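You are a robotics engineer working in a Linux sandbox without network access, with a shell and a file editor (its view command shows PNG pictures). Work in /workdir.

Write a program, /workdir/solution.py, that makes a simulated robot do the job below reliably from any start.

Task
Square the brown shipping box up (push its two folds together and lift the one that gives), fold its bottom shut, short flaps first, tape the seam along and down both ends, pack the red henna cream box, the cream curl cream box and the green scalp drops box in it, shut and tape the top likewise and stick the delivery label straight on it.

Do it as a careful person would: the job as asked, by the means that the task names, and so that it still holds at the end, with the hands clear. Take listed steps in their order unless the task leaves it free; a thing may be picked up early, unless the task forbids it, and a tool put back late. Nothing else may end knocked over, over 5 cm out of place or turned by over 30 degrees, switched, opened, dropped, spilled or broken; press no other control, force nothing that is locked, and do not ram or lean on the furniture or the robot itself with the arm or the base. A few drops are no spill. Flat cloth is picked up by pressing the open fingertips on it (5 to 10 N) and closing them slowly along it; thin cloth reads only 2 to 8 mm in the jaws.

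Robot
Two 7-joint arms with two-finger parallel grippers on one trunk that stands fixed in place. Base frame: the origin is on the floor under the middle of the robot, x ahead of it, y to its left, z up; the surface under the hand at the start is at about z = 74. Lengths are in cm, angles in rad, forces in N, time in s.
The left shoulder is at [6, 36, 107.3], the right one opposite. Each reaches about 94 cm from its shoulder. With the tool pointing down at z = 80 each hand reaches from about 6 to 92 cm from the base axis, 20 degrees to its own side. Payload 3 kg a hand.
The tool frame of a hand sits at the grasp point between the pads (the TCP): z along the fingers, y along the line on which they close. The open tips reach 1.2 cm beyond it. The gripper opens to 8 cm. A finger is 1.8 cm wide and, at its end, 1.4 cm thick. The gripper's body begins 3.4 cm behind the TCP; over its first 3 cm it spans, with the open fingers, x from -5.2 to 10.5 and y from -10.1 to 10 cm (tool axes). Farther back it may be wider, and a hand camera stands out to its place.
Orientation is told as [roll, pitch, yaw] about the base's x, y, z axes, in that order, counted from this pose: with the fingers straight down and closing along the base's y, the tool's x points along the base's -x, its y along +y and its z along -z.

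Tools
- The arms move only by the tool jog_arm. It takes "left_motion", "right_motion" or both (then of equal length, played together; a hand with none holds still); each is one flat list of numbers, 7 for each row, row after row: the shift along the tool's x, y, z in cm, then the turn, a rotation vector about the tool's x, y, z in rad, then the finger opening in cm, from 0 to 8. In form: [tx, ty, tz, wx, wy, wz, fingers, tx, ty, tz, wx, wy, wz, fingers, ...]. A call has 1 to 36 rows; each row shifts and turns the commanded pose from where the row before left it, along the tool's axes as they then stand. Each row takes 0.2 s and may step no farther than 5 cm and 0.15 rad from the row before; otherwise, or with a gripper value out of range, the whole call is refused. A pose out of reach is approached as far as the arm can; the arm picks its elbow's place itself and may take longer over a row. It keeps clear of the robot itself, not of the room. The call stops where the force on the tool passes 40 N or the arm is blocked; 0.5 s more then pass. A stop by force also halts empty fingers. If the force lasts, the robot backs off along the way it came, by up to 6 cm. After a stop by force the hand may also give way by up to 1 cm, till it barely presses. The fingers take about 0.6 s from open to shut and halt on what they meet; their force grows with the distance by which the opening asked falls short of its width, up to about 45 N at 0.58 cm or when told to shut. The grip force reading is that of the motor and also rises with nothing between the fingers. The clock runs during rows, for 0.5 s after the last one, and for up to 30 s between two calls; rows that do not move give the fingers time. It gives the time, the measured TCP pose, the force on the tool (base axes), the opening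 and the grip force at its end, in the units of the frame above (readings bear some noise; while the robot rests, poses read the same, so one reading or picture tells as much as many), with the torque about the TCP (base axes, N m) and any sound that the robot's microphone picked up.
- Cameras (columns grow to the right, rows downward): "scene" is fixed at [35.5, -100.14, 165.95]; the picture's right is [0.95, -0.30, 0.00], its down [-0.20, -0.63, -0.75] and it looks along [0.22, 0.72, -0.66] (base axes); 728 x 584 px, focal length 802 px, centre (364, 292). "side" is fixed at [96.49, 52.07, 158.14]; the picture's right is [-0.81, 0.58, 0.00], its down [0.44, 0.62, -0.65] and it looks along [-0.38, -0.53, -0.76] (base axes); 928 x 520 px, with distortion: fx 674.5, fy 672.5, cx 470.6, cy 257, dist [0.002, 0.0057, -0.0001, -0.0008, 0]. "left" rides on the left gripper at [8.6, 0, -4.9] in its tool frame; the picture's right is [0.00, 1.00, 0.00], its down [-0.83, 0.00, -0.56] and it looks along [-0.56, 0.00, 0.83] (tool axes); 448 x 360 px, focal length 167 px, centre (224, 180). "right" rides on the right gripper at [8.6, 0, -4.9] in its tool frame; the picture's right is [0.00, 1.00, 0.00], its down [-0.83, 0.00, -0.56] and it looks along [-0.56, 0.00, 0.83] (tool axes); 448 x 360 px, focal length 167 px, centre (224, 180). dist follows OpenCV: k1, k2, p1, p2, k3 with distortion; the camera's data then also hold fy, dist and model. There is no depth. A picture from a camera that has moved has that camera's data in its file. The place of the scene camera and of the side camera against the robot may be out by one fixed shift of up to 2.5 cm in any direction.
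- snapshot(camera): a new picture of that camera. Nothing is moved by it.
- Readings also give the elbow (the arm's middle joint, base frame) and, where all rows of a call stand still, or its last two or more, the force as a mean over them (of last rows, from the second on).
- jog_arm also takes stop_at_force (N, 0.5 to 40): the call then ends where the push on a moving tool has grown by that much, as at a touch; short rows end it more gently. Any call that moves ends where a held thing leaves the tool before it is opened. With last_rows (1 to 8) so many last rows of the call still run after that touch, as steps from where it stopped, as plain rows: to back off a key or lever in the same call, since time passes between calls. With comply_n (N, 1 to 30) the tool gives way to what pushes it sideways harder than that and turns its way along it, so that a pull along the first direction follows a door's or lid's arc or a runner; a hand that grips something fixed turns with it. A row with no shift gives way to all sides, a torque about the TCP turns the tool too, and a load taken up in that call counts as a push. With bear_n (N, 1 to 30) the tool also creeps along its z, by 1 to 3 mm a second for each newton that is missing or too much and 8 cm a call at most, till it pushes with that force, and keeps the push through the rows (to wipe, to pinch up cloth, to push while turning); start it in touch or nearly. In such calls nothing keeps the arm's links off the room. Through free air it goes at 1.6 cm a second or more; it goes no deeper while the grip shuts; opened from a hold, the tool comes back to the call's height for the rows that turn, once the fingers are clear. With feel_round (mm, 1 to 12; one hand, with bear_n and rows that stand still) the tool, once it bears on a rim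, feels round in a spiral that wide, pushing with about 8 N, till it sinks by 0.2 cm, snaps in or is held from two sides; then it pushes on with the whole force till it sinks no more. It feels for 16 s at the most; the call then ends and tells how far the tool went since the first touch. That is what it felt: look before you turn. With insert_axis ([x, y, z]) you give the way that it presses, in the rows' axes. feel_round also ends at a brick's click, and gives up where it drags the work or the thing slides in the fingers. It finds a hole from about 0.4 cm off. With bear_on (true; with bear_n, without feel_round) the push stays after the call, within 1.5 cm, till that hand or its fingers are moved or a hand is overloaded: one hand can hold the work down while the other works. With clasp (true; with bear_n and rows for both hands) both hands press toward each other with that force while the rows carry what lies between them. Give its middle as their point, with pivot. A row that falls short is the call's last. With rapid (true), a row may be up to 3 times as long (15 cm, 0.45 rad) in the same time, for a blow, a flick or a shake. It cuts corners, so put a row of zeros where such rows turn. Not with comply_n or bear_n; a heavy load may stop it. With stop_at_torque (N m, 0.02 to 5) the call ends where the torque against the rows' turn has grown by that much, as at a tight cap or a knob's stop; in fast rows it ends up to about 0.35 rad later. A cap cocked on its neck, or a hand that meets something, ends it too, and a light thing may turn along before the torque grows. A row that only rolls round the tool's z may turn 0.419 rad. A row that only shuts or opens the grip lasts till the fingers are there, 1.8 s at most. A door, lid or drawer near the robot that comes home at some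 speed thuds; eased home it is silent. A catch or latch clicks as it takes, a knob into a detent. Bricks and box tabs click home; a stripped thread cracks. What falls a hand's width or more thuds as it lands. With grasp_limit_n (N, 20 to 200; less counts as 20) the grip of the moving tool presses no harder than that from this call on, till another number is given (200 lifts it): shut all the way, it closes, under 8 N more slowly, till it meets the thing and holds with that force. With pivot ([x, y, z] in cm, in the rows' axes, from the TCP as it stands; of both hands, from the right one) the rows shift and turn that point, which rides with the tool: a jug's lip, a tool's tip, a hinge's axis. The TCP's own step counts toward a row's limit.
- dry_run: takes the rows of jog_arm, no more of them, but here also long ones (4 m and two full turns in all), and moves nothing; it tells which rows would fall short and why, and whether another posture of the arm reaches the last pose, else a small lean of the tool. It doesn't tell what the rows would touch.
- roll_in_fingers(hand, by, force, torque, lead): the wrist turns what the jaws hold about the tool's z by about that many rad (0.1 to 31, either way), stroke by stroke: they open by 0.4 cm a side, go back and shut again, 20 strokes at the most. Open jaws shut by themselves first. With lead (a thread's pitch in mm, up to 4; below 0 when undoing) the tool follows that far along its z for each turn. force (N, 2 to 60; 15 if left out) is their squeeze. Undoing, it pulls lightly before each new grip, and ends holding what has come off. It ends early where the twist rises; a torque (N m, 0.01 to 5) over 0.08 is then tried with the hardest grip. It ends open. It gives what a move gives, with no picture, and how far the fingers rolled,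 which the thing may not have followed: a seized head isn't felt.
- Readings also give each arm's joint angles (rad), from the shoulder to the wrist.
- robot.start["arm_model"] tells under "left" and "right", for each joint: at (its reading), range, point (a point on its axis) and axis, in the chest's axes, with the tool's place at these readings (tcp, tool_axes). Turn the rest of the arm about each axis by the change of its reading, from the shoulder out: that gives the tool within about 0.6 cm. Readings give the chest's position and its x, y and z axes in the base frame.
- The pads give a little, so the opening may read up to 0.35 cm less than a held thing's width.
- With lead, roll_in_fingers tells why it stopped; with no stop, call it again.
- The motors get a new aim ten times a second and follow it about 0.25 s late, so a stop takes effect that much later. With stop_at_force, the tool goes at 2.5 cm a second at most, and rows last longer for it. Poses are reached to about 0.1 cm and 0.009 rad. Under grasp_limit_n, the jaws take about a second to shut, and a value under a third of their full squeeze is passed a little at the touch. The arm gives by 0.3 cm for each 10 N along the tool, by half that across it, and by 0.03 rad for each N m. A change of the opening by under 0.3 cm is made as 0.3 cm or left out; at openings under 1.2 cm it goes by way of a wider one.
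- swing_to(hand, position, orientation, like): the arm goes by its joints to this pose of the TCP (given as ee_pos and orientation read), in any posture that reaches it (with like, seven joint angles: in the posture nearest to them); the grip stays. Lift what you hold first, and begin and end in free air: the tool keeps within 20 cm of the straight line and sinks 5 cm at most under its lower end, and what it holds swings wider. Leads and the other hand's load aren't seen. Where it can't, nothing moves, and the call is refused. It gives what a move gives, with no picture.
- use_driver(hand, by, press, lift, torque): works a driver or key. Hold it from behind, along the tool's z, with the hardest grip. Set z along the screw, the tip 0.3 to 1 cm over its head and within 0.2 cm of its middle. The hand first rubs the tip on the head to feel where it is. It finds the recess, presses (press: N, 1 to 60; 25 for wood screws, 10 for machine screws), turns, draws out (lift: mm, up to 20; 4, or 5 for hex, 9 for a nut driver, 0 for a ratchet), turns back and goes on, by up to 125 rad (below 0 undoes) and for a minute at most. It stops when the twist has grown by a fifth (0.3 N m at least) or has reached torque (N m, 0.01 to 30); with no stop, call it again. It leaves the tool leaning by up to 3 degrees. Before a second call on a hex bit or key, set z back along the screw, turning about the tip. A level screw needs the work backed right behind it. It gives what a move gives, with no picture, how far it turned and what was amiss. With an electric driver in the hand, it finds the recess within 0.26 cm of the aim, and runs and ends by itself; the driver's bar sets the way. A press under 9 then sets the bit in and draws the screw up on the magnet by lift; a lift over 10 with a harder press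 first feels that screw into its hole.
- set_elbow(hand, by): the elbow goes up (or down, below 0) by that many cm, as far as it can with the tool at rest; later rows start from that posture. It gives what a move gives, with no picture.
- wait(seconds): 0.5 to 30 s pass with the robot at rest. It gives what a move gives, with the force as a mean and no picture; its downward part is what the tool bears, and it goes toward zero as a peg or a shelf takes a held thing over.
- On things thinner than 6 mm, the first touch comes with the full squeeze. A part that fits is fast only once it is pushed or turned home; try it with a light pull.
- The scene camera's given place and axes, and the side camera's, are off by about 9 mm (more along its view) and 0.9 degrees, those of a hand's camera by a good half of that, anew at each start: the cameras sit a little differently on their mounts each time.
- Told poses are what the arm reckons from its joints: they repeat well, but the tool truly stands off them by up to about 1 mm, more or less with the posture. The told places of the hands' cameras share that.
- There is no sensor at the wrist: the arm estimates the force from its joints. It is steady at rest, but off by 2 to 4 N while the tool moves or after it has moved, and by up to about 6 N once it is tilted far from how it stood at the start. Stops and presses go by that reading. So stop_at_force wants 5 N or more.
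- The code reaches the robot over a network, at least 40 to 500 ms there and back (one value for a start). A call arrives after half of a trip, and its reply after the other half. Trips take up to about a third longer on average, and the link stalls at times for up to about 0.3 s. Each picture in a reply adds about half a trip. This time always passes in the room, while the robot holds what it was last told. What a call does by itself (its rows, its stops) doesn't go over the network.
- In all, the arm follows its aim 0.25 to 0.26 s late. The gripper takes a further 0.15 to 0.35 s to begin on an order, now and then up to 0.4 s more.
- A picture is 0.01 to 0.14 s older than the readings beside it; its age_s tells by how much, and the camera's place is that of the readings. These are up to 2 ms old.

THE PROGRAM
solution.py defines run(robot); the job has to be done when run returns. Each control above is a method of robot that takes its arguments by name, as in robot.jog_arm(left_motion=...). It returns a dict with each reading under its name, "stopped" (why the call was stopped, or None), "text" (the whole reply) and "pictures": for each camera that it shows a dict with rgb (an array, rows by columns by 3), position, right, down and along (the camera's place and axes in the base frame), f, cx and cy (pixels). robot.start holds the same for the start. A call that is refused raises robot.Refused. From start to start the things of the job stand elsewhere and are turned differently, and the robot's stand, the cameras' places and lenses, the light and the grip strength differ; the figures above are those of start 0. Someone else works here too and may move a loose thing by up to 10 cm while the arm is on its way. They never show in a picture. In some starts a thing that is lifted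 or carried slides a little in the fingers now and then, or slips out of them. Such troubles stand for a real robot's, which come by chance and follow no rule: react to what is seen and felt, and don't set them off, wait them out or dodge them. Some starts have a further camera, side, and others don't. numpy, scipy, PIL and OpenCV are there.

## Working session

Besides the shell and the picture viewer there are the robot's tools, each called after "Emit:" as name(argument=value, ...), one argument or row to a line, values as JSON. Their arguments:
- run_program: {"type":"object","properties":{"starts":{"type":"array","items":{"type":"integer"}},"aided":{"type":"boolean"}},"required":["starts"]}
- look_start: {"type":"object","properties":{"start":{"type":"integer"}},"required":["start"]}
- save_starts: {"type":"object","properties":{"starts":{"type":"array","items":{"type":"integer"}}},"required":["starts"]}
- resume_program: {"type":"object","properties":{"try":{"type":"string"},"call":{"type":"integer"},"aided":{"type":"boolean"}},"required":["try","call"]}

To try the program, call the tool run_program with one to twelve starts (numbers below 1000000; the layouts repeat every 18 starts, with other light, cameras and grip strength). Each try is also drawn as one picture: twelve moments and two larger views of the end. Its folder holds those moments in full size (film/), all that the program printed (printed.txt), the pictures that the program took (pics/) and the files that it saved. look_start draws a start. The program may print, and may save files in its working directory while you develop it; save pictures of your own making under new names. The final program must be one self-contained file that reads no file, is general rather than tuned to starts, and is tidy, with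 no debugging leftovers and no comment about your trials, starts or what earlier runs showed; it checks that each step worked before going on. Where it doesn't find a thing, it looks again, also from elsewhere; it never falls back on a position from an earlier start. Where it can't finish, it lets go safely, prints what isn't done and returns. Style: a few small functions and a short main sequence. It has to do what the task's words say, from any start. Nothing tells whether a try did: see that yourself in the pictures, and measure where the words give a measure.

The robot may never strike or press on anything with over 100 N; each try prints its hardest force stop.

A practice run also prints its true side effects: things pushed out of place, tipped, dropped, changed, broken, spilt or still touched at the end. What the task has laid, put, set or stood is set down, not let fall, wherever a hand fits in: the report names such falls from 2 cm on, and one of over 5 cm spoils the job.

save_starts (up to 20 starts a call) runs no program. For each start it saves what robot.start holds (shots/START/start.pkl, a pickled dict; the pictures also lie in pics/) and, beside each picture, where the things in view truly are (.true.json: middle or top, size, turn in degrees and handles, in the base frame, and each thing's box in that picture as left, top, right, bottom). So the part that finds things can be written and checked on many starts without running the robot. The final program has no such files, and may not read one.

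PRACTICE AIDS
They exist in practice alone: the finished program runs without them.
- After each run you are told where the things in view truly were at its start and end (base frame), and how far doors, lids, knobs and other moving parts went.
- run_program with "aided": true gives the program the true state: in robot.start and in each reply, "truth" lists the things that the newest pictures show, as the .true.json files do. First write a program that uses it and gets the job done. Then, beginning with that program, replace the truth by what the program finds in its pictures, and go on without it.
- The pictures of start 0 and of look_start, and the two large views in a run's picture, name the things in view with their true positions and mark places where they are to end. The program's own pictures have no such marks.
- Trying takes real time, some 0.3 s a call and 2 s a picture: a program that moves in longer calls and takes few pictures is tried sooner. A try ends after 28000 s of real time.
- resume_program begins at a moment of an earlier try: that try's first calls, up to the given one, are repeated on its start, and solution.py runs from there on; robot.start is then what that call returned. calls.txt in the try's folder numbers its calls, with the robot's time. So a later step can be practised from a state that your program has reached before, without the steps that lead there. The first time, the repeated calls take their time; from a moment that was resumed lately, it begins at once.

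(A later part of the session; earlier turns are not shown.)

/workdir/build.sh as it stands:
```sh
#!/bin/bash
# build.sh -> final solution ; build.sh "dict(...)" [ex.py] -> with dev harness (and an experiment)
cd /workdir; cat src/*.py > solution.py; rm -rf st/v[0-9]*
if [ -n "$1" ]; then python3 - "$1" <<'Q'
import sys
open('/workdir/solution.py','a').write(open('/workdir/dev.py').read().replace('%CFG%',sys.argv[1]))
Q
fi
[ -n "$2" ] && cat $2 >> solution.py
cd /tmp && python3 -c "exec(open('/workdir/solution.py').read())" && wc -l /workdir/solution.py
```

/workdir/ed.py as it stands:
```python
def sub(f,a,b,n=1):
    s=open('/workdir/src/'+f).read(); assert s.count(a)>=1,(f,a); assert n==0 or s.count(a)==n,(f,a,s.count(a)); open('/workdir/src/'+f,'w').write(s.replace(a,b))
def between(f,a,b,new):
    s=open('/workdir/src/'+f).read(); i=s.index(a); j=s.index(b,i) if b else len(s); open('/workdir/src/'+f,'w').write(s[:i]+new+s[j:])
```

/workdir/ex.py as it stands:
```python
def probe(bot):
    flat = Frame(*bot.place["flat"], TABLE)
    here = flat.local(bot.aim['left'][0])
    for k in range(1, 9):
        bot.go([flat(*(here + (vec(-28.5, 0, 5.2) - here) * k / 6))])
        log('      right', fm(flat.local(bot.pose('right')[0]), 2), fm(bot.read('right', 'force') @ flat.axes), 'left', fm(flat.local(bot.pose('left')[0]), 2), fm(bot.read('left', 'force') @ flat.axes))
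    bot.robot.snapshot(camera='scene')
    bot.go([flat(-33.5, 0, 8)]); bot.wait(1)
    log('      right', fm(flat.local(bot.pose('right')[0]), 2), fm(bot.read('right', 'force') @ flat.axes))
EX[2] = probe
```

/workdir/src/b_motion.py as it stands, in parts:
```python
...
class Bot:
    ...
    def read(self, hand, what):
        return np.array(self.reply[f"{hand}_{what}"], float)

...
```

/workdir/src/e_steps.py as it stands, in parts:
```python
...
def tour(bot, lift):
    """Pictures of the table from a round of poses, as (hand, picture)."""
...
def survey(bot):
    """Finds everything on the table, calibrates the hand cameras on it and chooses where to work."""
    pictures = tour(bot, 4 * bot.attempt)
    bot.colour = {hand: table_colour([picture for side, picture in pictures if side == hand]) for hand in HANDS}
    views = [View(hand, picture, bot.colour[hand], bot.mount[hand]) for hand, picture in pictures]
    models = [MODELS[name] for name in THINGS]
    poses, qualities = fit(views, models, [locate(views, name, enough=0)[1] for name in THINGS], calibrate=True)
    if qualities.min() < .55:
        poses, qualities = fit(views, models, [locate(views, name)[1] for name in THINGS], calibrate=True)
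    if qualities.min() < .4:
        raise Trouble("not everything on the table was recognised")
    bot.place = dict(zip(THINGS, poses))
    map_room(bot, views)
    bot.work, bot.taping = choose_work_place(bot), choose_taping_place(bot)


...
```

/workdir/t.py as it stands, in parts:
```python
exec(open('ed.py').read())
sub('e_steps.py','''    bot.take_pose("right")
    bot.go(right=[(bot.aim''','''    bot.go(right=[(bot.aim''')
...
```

Emit:
resume_program(
  try="096_start150",
  call=102,
  aided=true,
)

```text
start 150: the program ran to its end; ended at 224 s after 26 calls; force stops 0; side effects: none; picture: runs/097_start150/film.png
truly, at the start (base frame, cm): red henna cream box middle [67.5, -5.2, 75.8], turned -112.0 degrees; brown shipping box inside top [73.9, -28.3, 82.8], turned 165.0 degrees; cream curl cream box middle [52.9, 6.6, 75.9], turned 174.0 degrees; green scalp drops box middle [58.5, 23.1, 75.8], turned 142.0 degrees; delivery label middle [80.2, 2.8, 81.5], turned -93.0 degrees; brown shipping box back wall middle [56.4, -28.3, 75.2], turned to 178.0 degrees (shut 90.0, open 0.0); brown shipping box right bottom flap middle [55.2, -18.7, 74.5], turned to -0.0 degrees (shut 90.0, open 0.0); brown shipping box back bottom flap middle [58.7, -19.2, 75.2], turned to 0.0 degrees (shut 90.0, open 0.0); brown shipping box right top flap middle [50.7, -36.1, 74.5], turned to -0.0 degrees (shut 90.0, open 0.0); brown shipping box back top flap middle [54.0, -37.4, 75.2], turned to 0.0 degrees (shut 90.0, open 0.0); label feeder middle [82.8, 2.6, 77.7], turned -93.0 degrees; brown shipping box front bottom flap middle [75.2, -23.5, 74.2], turned to 0.0 degrees (shut 90.0, open 0.0); brown shipping box front top flap middle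 [70.4, -41.7, 74.2], turned to 0.0 degrees (shut 90.0, open 0.0); brown shipping box left wall middle [76.2, -33.5, 74.9], turned to 2.0 degrees (shut 90.0, open 0.0); brown shipping box left bottom flap middle [78.5, -24.8, 74.9], turned to 0.0 degrees (shut 90.0, open 0.0); brown shipping box left top flap middle [73.9, -42.2, 74.9], turned to 0.0 degrees (shut 90.0, open 0.0)
truly, at the end (base frame, cm): brown shipping box middle [58.9, -12.0, 74.4], turned -95.0 degrees; red henna cream box middle [65.6, 17.3, 75.8], turned -30.0 degrees; brown shipping box inside top [54.6, -11.6, 83.1], turned -95.0 degrees; cream curl cream box middle [47.6, 21.9, 75.9], turned 180.0 degrees; green scalp drops box middle [58.5, 23.1, 75.8], turned 142.0 degrees; delivery label middle [80.2, 2.8, 81.5], turned -93.0 degrees; brown shipping box back bottom flap middle [49.6, -14.4, 91.7], turned to -1.2 degrees (shut 90.0, open 0.0); brown shipping box back wall middle [59.0, -15.2, 91.4], turned to 100.8 degrees (shut 90.0, open 0.0); brown shipping box left wall middle [59.9, -1.4, 82.9], turned to 79.2 degrees (shut 90.0, open 0.0); brown shipping box left bottom flap middle [51.2, -2.6, 82.7], turned to 25.5 degrees (shut 90.0, open 0.0); brown shipping box right wall middle [57.9, -25.7, 82.9], turned to 79.2 degrees (shut 90.0, open 0.0); brown shipping box right bottom flap middle [49.0, -25.0, 83.0], turned to 0.1 degrees (shut 90.0, open 0.0); brown shipping box back top flap middle [68.3, -15.9, 91.3], turned to 0.0 degrees (shut 90.0, open 0.0); brown shipping box right top flap middle [66.9, -26.5, 82.7], turned to -0.0 degrees (shut 90.0, open 0.0); brown shipping box left top flap middle [68.9, -2.2, 82.8], turned to 0.0 degrees (shut 90.0, open 0.0); brown shipping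 box front bottom flap middle [49.6, -11.2, 74.3], turned to -2.8 degrees (shut 90.0, open 0.0)
truly, parts that move: brown shipping box back wall turns from 90 (shut) to 0 (open) degrees: 178 at the start, 80.6 to 178 on the way, 100.8 at the end; brown shipping box right bottom flap turns from 90 (shut) to 0 (open) degrees: -0 at the start, -0 to 0.1 on the way, 0.1 at the end; brown shipping box back bottom flap turns from 90 (shut) to 0 (open) degrees: 0 at the start, -7.5 to 0 on the way, -1.2 at the end; brown shipping box right top flap turns from 90 (shut) to 0 (open) degrees: -0 at the start, -0 to -0 on the way, -0 at the end; brown shipping box back top flap turns from 90 (shut) to 0 (open) degrees: 0 at the start, 0 to 0 on the way, 0 at the end; brown shipping box front bottom flap turns from 90 (shut) to 0 (open) degrees: 0 at the start, -2.8 to 0 on the way, -2.8 at the end; brown shipping box front top flap turns from 90 (shut) to 0 (open) degrees: 0 at the start, 0 to 0.4 on the way, 0.4 at the end; brown shipping box left wall turns from 90 (shut) to 0 (open) degrees: 2 at the start, 2 to 99.4 on the way, 79.2 at the end
done 128 223.3
```

Emit:
resume_program(
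  try="096_start178",
  call=71,
  aided=true,
)

```text
start 178: the program ran to its end; ended at 174 s after 26 calls; force stops 0; side effects: none; picture: runs/098_start178/film.png
truly, at the start (base frame, cm): brown shipping box middle [67.2, -32.0, 74.2], turned -72.0 degrees; red henna cream box middle [61.1, -10.7, 75.8], turned -95.0 degrees; brown shipping box inside top [63.0, -33.4, 82.8], turned -72.0 degrees; cream curl cream box middle [57.1, 3.3, 75.9], turned -81.0 degrees; green scalp drops box middle [77.8, 7.4, 75.8], turned -11.0 degrees; delivery label middle [86.2, -8.3, 81.5], turned -78.0 degrees; brown shipping box front bottom flap middle [58.3, -34.9, 74.2], turned to 0.0 degrees (shut 90.0, open 0.0); brown shipping box left bottom flap middle [57.5, -31.5, 74.9], turned to 0.0 degrees (shut 90.0, open 0.0); brown shipping box back bottom flap middle [63.6, -51.1, 75.2], turned to 0.0 degrees (shut 90.0, open 0.0); brown shipping box left wall middle [66.1, -28.7, 74.9], turned to 2.0 degrees (shut 90.0, open 0.0); brown shipping box right bottom flap middle [65.1, -54.3, 74.5], turned to -0.0 degrees (shut 90.0, open 0.0); brown shipping box back wall middle [72.5, -48.1, 75.2], turned to 178.0 degrees (shut 90.0, open 0.0); brown shipping box right wall middle [73.6, -51.5, 74.5], turned to 2.0 degrees (shut 90.0, open 0.0); brown shipping box left top flap middle [74.6, -25.9, 74.9], turned to 0.0 degrees (shut 90.0, open 0.0); brown shipping box front top flap middle [76.1, -29.1, 74.2], turned to 0.0 degrees (shut 90.0, open 0.0); brown shipping box back top flap middle [81.4, -45.2, 75.2], turned to 0.0 degrees (shut 90.0, open 0.0)
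truly, at the end (base frame, cm): brown shipping box middle [58.6, -11.7, 74.4], turned -93.0 degrees; red henna cream box middle [62.5, 22.1, 75.8], turned -150.0 degrees; brown shipping box inside top [54.3, -11.5, 83.1], turned -93.0 degrees; cream curl cream box middle [53.5, 19.2, 75.9], turned -150.0 degrees; green scalp drops box middle [77.8, 7.4, 75.8], turned -11.0 degrees; delivery label middle [86.2, -8.3, 81.5], turned -78.0 degrees; brown shipping box back wall middle [58.7, -15.0, 91.4], turned to 101.2 degrees (shut 90.0, open 0.0); brown shipping box left wall middle [59.2, -1.2, 82.9], turned to 78.8 degrees (shut 90.0, open 0.0); brown shipping box back bottom flap middle [49.4, -14.5, 91.7], turned to -1.2 degrees (shut 90.0, open 0.0); brown shipping box right wall middle [58.0, -25.5, 82.9], turned to 78.8 degrees (shut 90.0, open 0.0); brown shipping box left bottom flap middle [50.6, -2.5, 82.7], turned to 25.3 degrees (shut 90.0, open 0.0); brown shipping box right bottom flap middle [49.1, -25.0, 83.0], turned to 0.1 degrees (shut 90.0, open 0.0); brown shipping box back top flap middle [68.1, -15.4, 91.2], turned to 0.0 degrees (shut 90.0, open 0.0); brown shipping box right top flap middle [67.0, -25.9, 82.7], turned to -0.0 degrees (shut 90.0, open 0.0); brown shipping box left top flap middle [68.2, -1.6, 82.8], turned to 0.0 degrees (shut 90.0, open 0.0); brown shipping box front bottom flap middle [49.2, -11.2, 74.3], turned to -2.9 degrees (shut 90.0, open 0.0)
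truly, parts that move: brown shipping box front bottom flap turns from 90 (shut) to 0 (open) degrees: 0 at the start, -2.9 to 0 on the way, -2.9 at the end; brown shipping box left bottom flap turns from 90 (shut) to 0 (open) degrees: 0 at the start, 0 to 52.1 on the way, 25.3 at the end; brown shipping box back bottom flap turns from 90 (shut) to 0 (open) degrees: 0 at the start, -7 to 0 on the way, -1.2 at the end; brown shipping box left wall turns from 90 (shut) to 0 (open) degrees: 2 at the start, 2 to 99.1 on the way, 78.8 at the end; brown shipping box right bottom flap turns from 90 (shut) to 0 (open) degrees: -0 at the start, -0 to 0.1 on the way, 0.1 at the end; brown shipping box back wall turns from 90 (shut) to 0 (open) degrees: 178 at the start, 80.9 to 178 on the way, 101.2 at the end; brown shipping box right wall turns from 90 (shut) to 0 (open) degrees: 2 at the start, 2 to 99.1 on the way, 78.8 at the end; brown shipping box left top flap turns from 90 (shut) to 0 (open) degrees: 0 at the start, 0 to 0 on the way, 0 at the end
done 97 173.9
```

```bash
cd /workdir && for r in 097_start150 098_start178; do grep "bend_flap" runs/$r/log.txt | sed 's/ jog_  */ /; s/ g8.0//g; s/ e 0,0,0 / /g' | cut -c1-220; echo; done
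```

```text
#115 bend_flap:880 |l 60.7,2.6,77.4 e 0.2,0.6,-0.1 F 2,14,-1 g5.0 |r 57.8,-27.6,87.7 e 0,-0.4,0.2 F -2,-11,4 g5.0 || W=98 B 58.9,-16.1,74.3 y-96 t1
#116 bend_flap:881 |l 60.7,2.7,77.4 e 0.2,0.7,-0.1 F 2,16,-1 g5.0 |r 57.9,-27.4,87.7 e 0.1,-0.3,0.2 F -4,-11,20 g5.0 || W=99 B 58.9,-16.1,74.3 y-96 t1
#117 bend_flap:882 |l 60.6,2.5,77.4 e 0.1,0.5,-0.1 F 2,11,-1 g5.0 |r 57.9,-27.9,87.7 e 0.2,0,0.3 F -3,-3,22 g5.0 || W=98 B 58.8,-16.2,74.3 y-96 t1
#118 bend_flap:883 |l 60.7,3.8,78.6 e 0,0,0.1 F 1,0,1 g5.0 |r 57.9,-27.7,86.9 e 0.2,0.2,-0.5 F -4,2,21 g5.0 || W=99 B 58.8,-16.3,74.2 y-95 t0
#119 bend_flap:884 |l 49.1,10.6,79.6 e 0,0,0.1 F -1,2,1 g0.0/18 |r 57.9,-27.7,86.8 e 0.3,0.2,-0.6 F -3,3,22 g5.0 || W=99 B 58.8,-16.4,74.2 y-95 t0
#120 bend_flap:885 |l 49.0,10.2,77.5 F 1,1,1 g0.0/18 |r 58.0,-27.7,86.8 e 0.3,0.2,-0.6 F -3,2,21 g5.0
#121 bend_flap:887 |l 48.9,8.8,77.6 e 0,0,0.1 F -0,2,1 g0.0/18 |r 58.0,-27.8,86.8 e 0.3,0.2,-0.6 F -3,1,21 g5.0 || W=99 lb=7 B 58.8,-16.4,74.2 y-95 t0
#122 bend_flap:888 |l 41.2,-3.6,77.6 e 0,0.1,0.1 F -4,8,3 g0.0/18 |r 58.0,-28.0,86.8 e 0.3,-0.1,-0.6 F -2,-5,21 g5.0 || W=98 bb=-8 lb=52 B 59.0,-16.4,74.2 y-96 t0
#123 bend_flap:889 |l 49.1,10.8,77.5 F -2,1,0 g0.0/18 |r 58.1,-27.8,86.8 e 0.4,0.2,-0.6 F -2,1,23 g5.0 || W=99 bb=-2 lb=27 B 59.0,-16.4,74.2 y-96 t0
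#124 bend_flap:890 |l 49.4,11.1,101.0 e 0,-0.1,0 F 1,1,-1 g0.0/19 |r 57.0,-33.9,99.3 e -0.1,0,-1.7 F 0,1,-1 g5.0 || W=79 fb=-3 lb=26 B 58.9,-12.0,74.4 y-95 t1

#84 bend_flap:880 |l 59.6,3.5,77.3 e 0.2,0.5,-0.2 F 1,14,-1 g5.0 |r 58.1,-26.7,87.8 e 0,-0.4,0.3 F 1,-10,5 g5.0 || W=98 B 58.6,-15.1,74.3 y-93 t1
#85 bend_flap:881 |l 59.6,3.6,77.3 e 0.2,0.6,-0.2 F 1,15,-1 g5.0 |r 58.2,-26.6,87.6 e 0.2,-0.3,0.1 F -3,-11,20 g5.0 || W=99 B 58.7,-15.2,74.3 y-93 t1
#86 bend_flap:882 |l 59.5,3.4,77.4 e 0.1,0.4,-0.1 F 2,11,-1 g5.0 |r 58.2,-27.1,87.7 e 0.2,0,0.3 F -1,-2,20 g5.0 || W=97 B 58.6,-15.2,74.3 y-93 t1
#87 bend_flap:883 |l 59.6,4.8,78.6 e 0,0,0.1 F -1,0,-1 g5.0 |r 58.2,-26.8,86.8 e 0.3,0.2,-0.6 F -2,4,22 g5.0 || W=99 B 58.6,-15.3,74.2 y-93 t0
#88 bend_flap:884 |l 47.7,11.1,79.5 F -1,0,0 g0.0/22 |r 58.3,-26.8,86.8 e 0.3,0.2,-0.6 F -1,4,21 g5.0
#89 bend_flap:885 |l 47.6,10.7,77.6 e 0,0,0.1 F 0,1,0 g0.0/22 |r 58.3,-26.8,86.8 e 0.3,0.2,-0.6 F -1,4,21 g5.0 || W=99 B 58.6,-15.4,74.2 y-93 t0
#90 bend_flap:887 |l 47.5,9.2,77.5 F -1,3,0 g0.0/22 |r 58.3,-26.9,86.8 e 0.3,0.2,-0.6 F 1,2,21 g5.0 || W=99 lb=6 B 58.6,-15.4,74.2 y-93 t0
#91 bend_flap:888 |l 40.3,-3.5,77.7 e -0.1,0.1,0.2 F -4,5,2 g0.0/22 |r 58.3,-27.1,86.8 e 0.3,0,-0.6 F -2,-2,22 g5.0 || W=98 bb=-7 lb=52 B 58.8,-15.4,74.2 y-93 t0
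#92 bend_flap:889 |l 47.6,11.2,77.6 e 0,0,0.1 F -1,1,-1 g0.0/22 |r 58.3,-26.9,86.8 e 0.3,0.2,-0.6 F 0,2,22 g5.0 || W=99 bb=-2 lb=26 B 58.8,-15.4,74.2 y-93 t0
#93 bend_flap:890 |l 48.0,11.5,101.1 e 0.1,-0.1,0.1 F 0,1,0 g0.0/22 |r 57.7,-33.0,99.3 e 0,-0.1,-1.7 F 0,1,0 g5.0 || W=79 lb=25 B 58.6,-11.7,74.4 y-93 t1
```

```bash
cd /workdir && python3 - <<'E'
exec(open('ed.py').read())
sub('e_steps.py', "tour(bot, 4 * bot.attempt)", "tour(bot, bot.attempt % 3 * 4)")
E
awk '/^== 13/{p=1} p' runs/096_start166/log.txt | grep -v " snap [lrs]" | grep -v "tour\|fit gun\|let_go" | sed 's/ jog_  */ /; s/ g8.0//g; s/ e 0,0,0 / /g' | cut -c1-200 | head -90
```

```text
== 13 putting the tape gun back call 451 t 1035
    fit fallen gun 58.1,-73.9,23.8 q0.34  t0.2
    fit fallen gun 51.7,-76.7,-156.5 q0.43  t0.1
    fit fallen gun 63.6,-77.9,-177.8 q0.22  t0.2
#467 find_fallen_gun:1128 |r 59.7,-69.3,104.1 e 0.3,0.2,0.1 F -2,-1,-3
#469 find_fallen_gun:1128 |r 59.7,-75.4,104.1 e 0.3,0.2,0.1 F -1,-0,-2
#471 find_fallen_gun:1128 |r 65.8,-74.4,104.2 e 0.3,0.1,0.2 F -1,-1,-2
    fit fallen gun 58.5,-74.3,26.3 q0.25  t0.1
    fit fallen gun 51.9,-77.5,-154.4 q0.28  t0.1
    fit fallen gun 74.0,-72.3,43.0 q0.10  t0.1
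#473 close_in:751 |r 65.8,-74.4,104.2 e 0.3,0.1,0.2 F -1,-1,-2
#474 close_in:754 |r 58.2,-74.5,104.1 e 0.3,0.2,0.3 F -1,0,-2 g6.0
#476 close_in:754 |r 58.3,-74.5,91.0 e 0.3,0.1,0.2 F -1,0,-1 g6.0
#478 take_gun:1098 |r 55.0,-76.2,88.5 e 0.3,0,0.3 F -2,1,-2 g4.5
#479 take_gun:1100 |r 58.1,-74.6,77.1 e 0.3,0.1,0.3 F -3,2,0 g4.5
#480 take_gun:1102 |r 58.1,-74.7,77.1 e 0.3,0,0.3 F -3,2,0 g2.2/24
#481 take_gun:1107 |r 58.1,-74.6,104.2 e 0.3,0.1,0.2 F -1,0,-6 g2.2/24 T0.00 H -5.10,-1.75,2.34 t162
#482 take_gun:1108 |r 58.2,-51.9,104.0 e 0.2,0.1,0 F -2,1,-5 g2.2/24 T0.00 H -5.12,-1.72,2.31 t163
#483 roll_gun:1149 |r 48.2,-50.0,87.2 e 0.2,0,0.2 F -2,-2,-5 g2.2/24 T-0.03 H -5.08,-1.72,2.30 t100
#484 roll_gun:1150 |r 48.2,-50.0,83.2 e 0.2,0,2.7 F -2,-1,-3 g2.2/24 T-0.10 !! stopped in row 13 (right hand): F changed by as much as was asked H -5.12,-1.75,2.31 t100
#485 roll_gun:1151 |r 48.2,-50.0,83.2 F -3,-1,0
#486 roll_gun:1152 |r 48.0,-48.3,107.9 e 0,-0.3,-0.1 F 1,0,-1
    fit fallen gun 44.8,-53.5,-2.6 q0.23  t0.3
    fit fallen gun 62.4,-48.5,-174.8 q0.15  t0.3
    fit fallen gun 49.2,-60.1,44.2 q0.15  t0.3
#502 find_fallen_gun:1128 |r 46.0,-48.2,104.0 e 0,-0.2,0 F -1,-1,-2
#504 find_fallen_gun:1128 |r 46.0,-54.3,104.0 e 0,-0.2,0 F -2,-1,0
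#506 find_fallen_gun:1128 |r 52.0,-53.3,103.9 e 0,-0.2,-0.1 F -2,1,0
    fit fallen gun 45.6,-53.0,6.4 q0.27  t0.1
    fit fallen gun 38.5,-53.7,-165.4 q0.19  t0.1
    fit fallen gun 50.0,-52.0,3.2 q0.12  t0.1
#508 close_in:751 |r 52.0,-53.3,105.3 e 0,-0.2,0 F -2,1,-2
#509 close_in:754 |r 44.4,-52.4,105.3 e 0,-0.2,-0.1 F -1,0,-2 g6.0
#511 close_in:754 |r 44.4,-52.4,92.2 e 0,-0.1,-0.1 F -1,1,-2 g6.0
#513 take_gun:1098 |r 39.0,-54.0,88.9 e 0,-0.1,-0.1 F -2,1,-2 g6.0
#514 take_gun:1100 |r 44.3,-52.4,78.4 F -2,0,-1 g6.0
#515 take_gun:1102 |r 44.3,-52.4,78.4 F -3,0,-0 g3.4/24
#516 take_gun:1107 |r 44.3,-52.6,104.0 e 0,-0.2,0 F -1,1,-8 g3.4/24 T0.16 H -3.99,0.03,4.88 t89
#517 take_gun:1108 |r 58.0,-52.2,104.0 e 0,-0.2,0 F -2,1,-5 g3.4/24 T0.29 H -3.97,-0.04,4.84 t90
#518 roll_gun:1149 |r 48.1,-50.1,87.1 e 0.1,-0.1,0.1 F -2,0,-4 g3.4/24 T0.16 H -3.93,-0.04,4.87 t45
#519 roll_gun:1150 |r 48.0,-50.2,84.7 e 0,-0.2,4.2 F -2,0,-6 g3.4/24 T0.03 !! stopped in row 9 (right hand): F changed by as much as was asked H -3.96,0.02,4.92 t44
#520 roll_gun:1151 |r 48.0,-50.1,84.7 e 0,0.1,0 F -3,-1,-3
#521 roll_gun:1152 |r 48.2,-47.6,108.0 e 0.2,0.4,0 F -2,0,-2
    fit fallen gun 46.2,-49.0,10.3 q0.85  t0.1
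#537 find_fallen_gun:1128 |r 47.8,-44.9,104.0 e 0.2,0.3,0 F -2,0,-2
#539 find_fallen_gun:1128 |r 47.9,-51.0,104.0 e 0.3,0.3,0 F -2,0,-2
#541 find_fallen_gun:1128 |r 54.0,-50.0,104.0 e 0.3,0.3,0 F -1,2,-3
    fit fallen gun 46.2,-49.0,10.3 q0.78  t0.1
#543 close_in:751 |r 53.9,-50.0,104.0 e 0.3,0.3,0 F -2,2,-3
#544 close_in:754 |r 47.7,-48.6,103.8 e 0.3,0.2,-0.1 F -1,0,-2 g6.0
    fit fallen gun 46.2,-49.0,10.2 q0.90  t0.0
#546 close_in:754 |r 47.5,-48.7,90.8 e 0.2,0.1,-0.1 F -1,1,-2 g6.0
    fit fallen gun 46.1,-49.1,10.5 q0.78  t0.0
#548 take_gun:1098 |r 43.9,-49.5,88.3 e 0.1,0.1,-0.1 F -2,1,-2 g4.5
#549 take_gun:1100 |r 47.3,-49.0,76.9 e 0,-0.1,0 F -1,1,-2 g4.5
#550 take_gun:1102 |r 47.2,-49.0,76.9 e 0,-0.1,0 F -3,1,1 g2.2/24
#551 take_gun:1107 |r 47.4,-48.8,90.9 e 0.1,0.1,-13.1 F -1,3,-1 g0.0/19 T0.08 !! stopped in row 6 (right hand): the held thing left the tool H -3.33,-0.55,13.93 t0
XX go:161 <- take_gun:1107 <- restore_gun:1162 Trouble('the gun slipped out of the hand')
    fit fallen gun 46.1,-52.1,18.4 q0.84  t0.1
#573 find_fallen_gun:1128 |r 47.3,-47.8,104.1 e 0,0,0.1 F 0,1,-2
#575 find_fallen_gun:1128 |r 47.3,-53.9,104.0 F -2,1,-3
#577 find_fallen_gun:1128 |r 53.4,-52.9,104.1 e 0.1,0,0.1 F -3,1,-1
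    fit fallen gun 46.1,-52.1,18.2 q0.81  t0.1
#579 close_in:751 |r 53.4,-52.9,104.1 e 0,0,0.1 F -3,1,-1
#580 close_in:754 |r 47.3,-51.8,103.9 e 0,-0.1,0 F -1,1,-0 g6.0
    fit fallen gun 46.1,-52.1,18.1 q0.86  t0.0
#582 close_in:754 |r 47.4,-51.8,91.0 e 0.1,-0.1,0 F -1,1,-1 g6.0
    fit fallen gun 46.0,-52.2,18.5 q0.73  t0.0
#584 take_gun:1098 |r 43.9,-53.0,88.4 e 0.1,0,0 F -1,2,-2 g4.5
#585 take_gun:1100 |r 47.2,-51.8,77.0 e 0,0,0.1 F -2,1,-3 g4.5
#586 take_gun:1102 |r 47.2,-51.9,77.0 e 0,0,0.1 F -3,1,-2 g2.2/24
#587 take_gun:1107 |r 47.1,-51.9,104.2 e 0,-0.1,0.2 F -1,2,-1 g0.0/17 T-0.03 !! heard: thud stopped in row 11 (right hand): the held thing left the tool H 1.70,-5.43,24.27 t113
XX go:161 <- take_gun:1107 <- restore_gun:1162 Trouble('the gun slipped out of the hand')
    fit fallen gun 46.1,-67.1,78.1 q0.18  t0.3
    fit fallen gun 44.9,-74.0,-96.6 q0.13  t0.2
    fit fallen gun 49.0,-49.2,-129.5 q0.11  t0.3
#609 find_fallen_gun:1128 |r 44.5,-59.7,104.0 e 0,-0.1,0 F -2,1,-1
#611 find_fallen_gun:1128 |r 44.4,-65.8,104.0 e 0,-0.1,0 F -1,1,-3
#613 find_fallen_gun:1128 |r 50.5,-64.7,104.0 e 0.1,-0.1,0 F -2,0,-1
    fit fallen gun 47.4,-66.2,69.9 q0.24  t0.1
    fit fallen gun 45.1,-72.9,-99.7 q0.18  t0.1
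    fit fallen gun 53.6,-64.1,111.3 q0.11  t0.1
#615 close_in:751 |r 50.5,-64.7,105.3 e 0.1,-0.1,0 F -1,1,0
#616 close_in:754 |r 46.3,-67.0,105.3 e 0,-0.1,0 F -2,1,-2 g6.0
#618 close_in:754 |r 46.4,-67.0,92.4 e 0,-0.1,0 F 0,2,-2 g6.0
#620 take_gun:1098 |r 45.1,-72.6,88.9 e 0,-0.1,-0.1 F -3,-1,0 g6.0
#621 take_gun:1100 |r 46.3,-67.2,78.4 e -0.1,-0.1,0.1 F -2,-1,0 g6.0
#622 take_gun:1102 |r 46.3,-67.2,78.4 e -0.1,-0.2,0.1 F -2,0,0 g3.4/23
#623 take_gun:1107 |r 46.4,-67.1,104.0 e 0,-0.1,0 F -2,1,-6 g3.4/24 T0.20 H -3.78,0.03,5.06 t90
#624 take_gun:1108 |r 58.0,-52.1,104.0 e 0,-0.1,0 F -3,2,-6 g3.4/23 T0.06 H -3.78,0,5.03 t90
```

```bash
cd /workdir && cp -r src bak/src_099 && ./build.sh && python3 -m pyflakes solution.py 2>&1 | head; grep -n "open(\|truth\|pickle\|log(\|note(" solution.py
```

```text
1394 /workdir/solution.py
python3.13: No module named pyflakes
211:# Ranges of log(red / green), log(blue / green) and log(green), all relative to the table's colour.
242:        red, green, blue = np.log(self.rgb).transpose(2, 0, 1)
1215:        yellow = sample(np.log(view.rgb[..., 0] / view.rgb[..., 2]), pixels)
```

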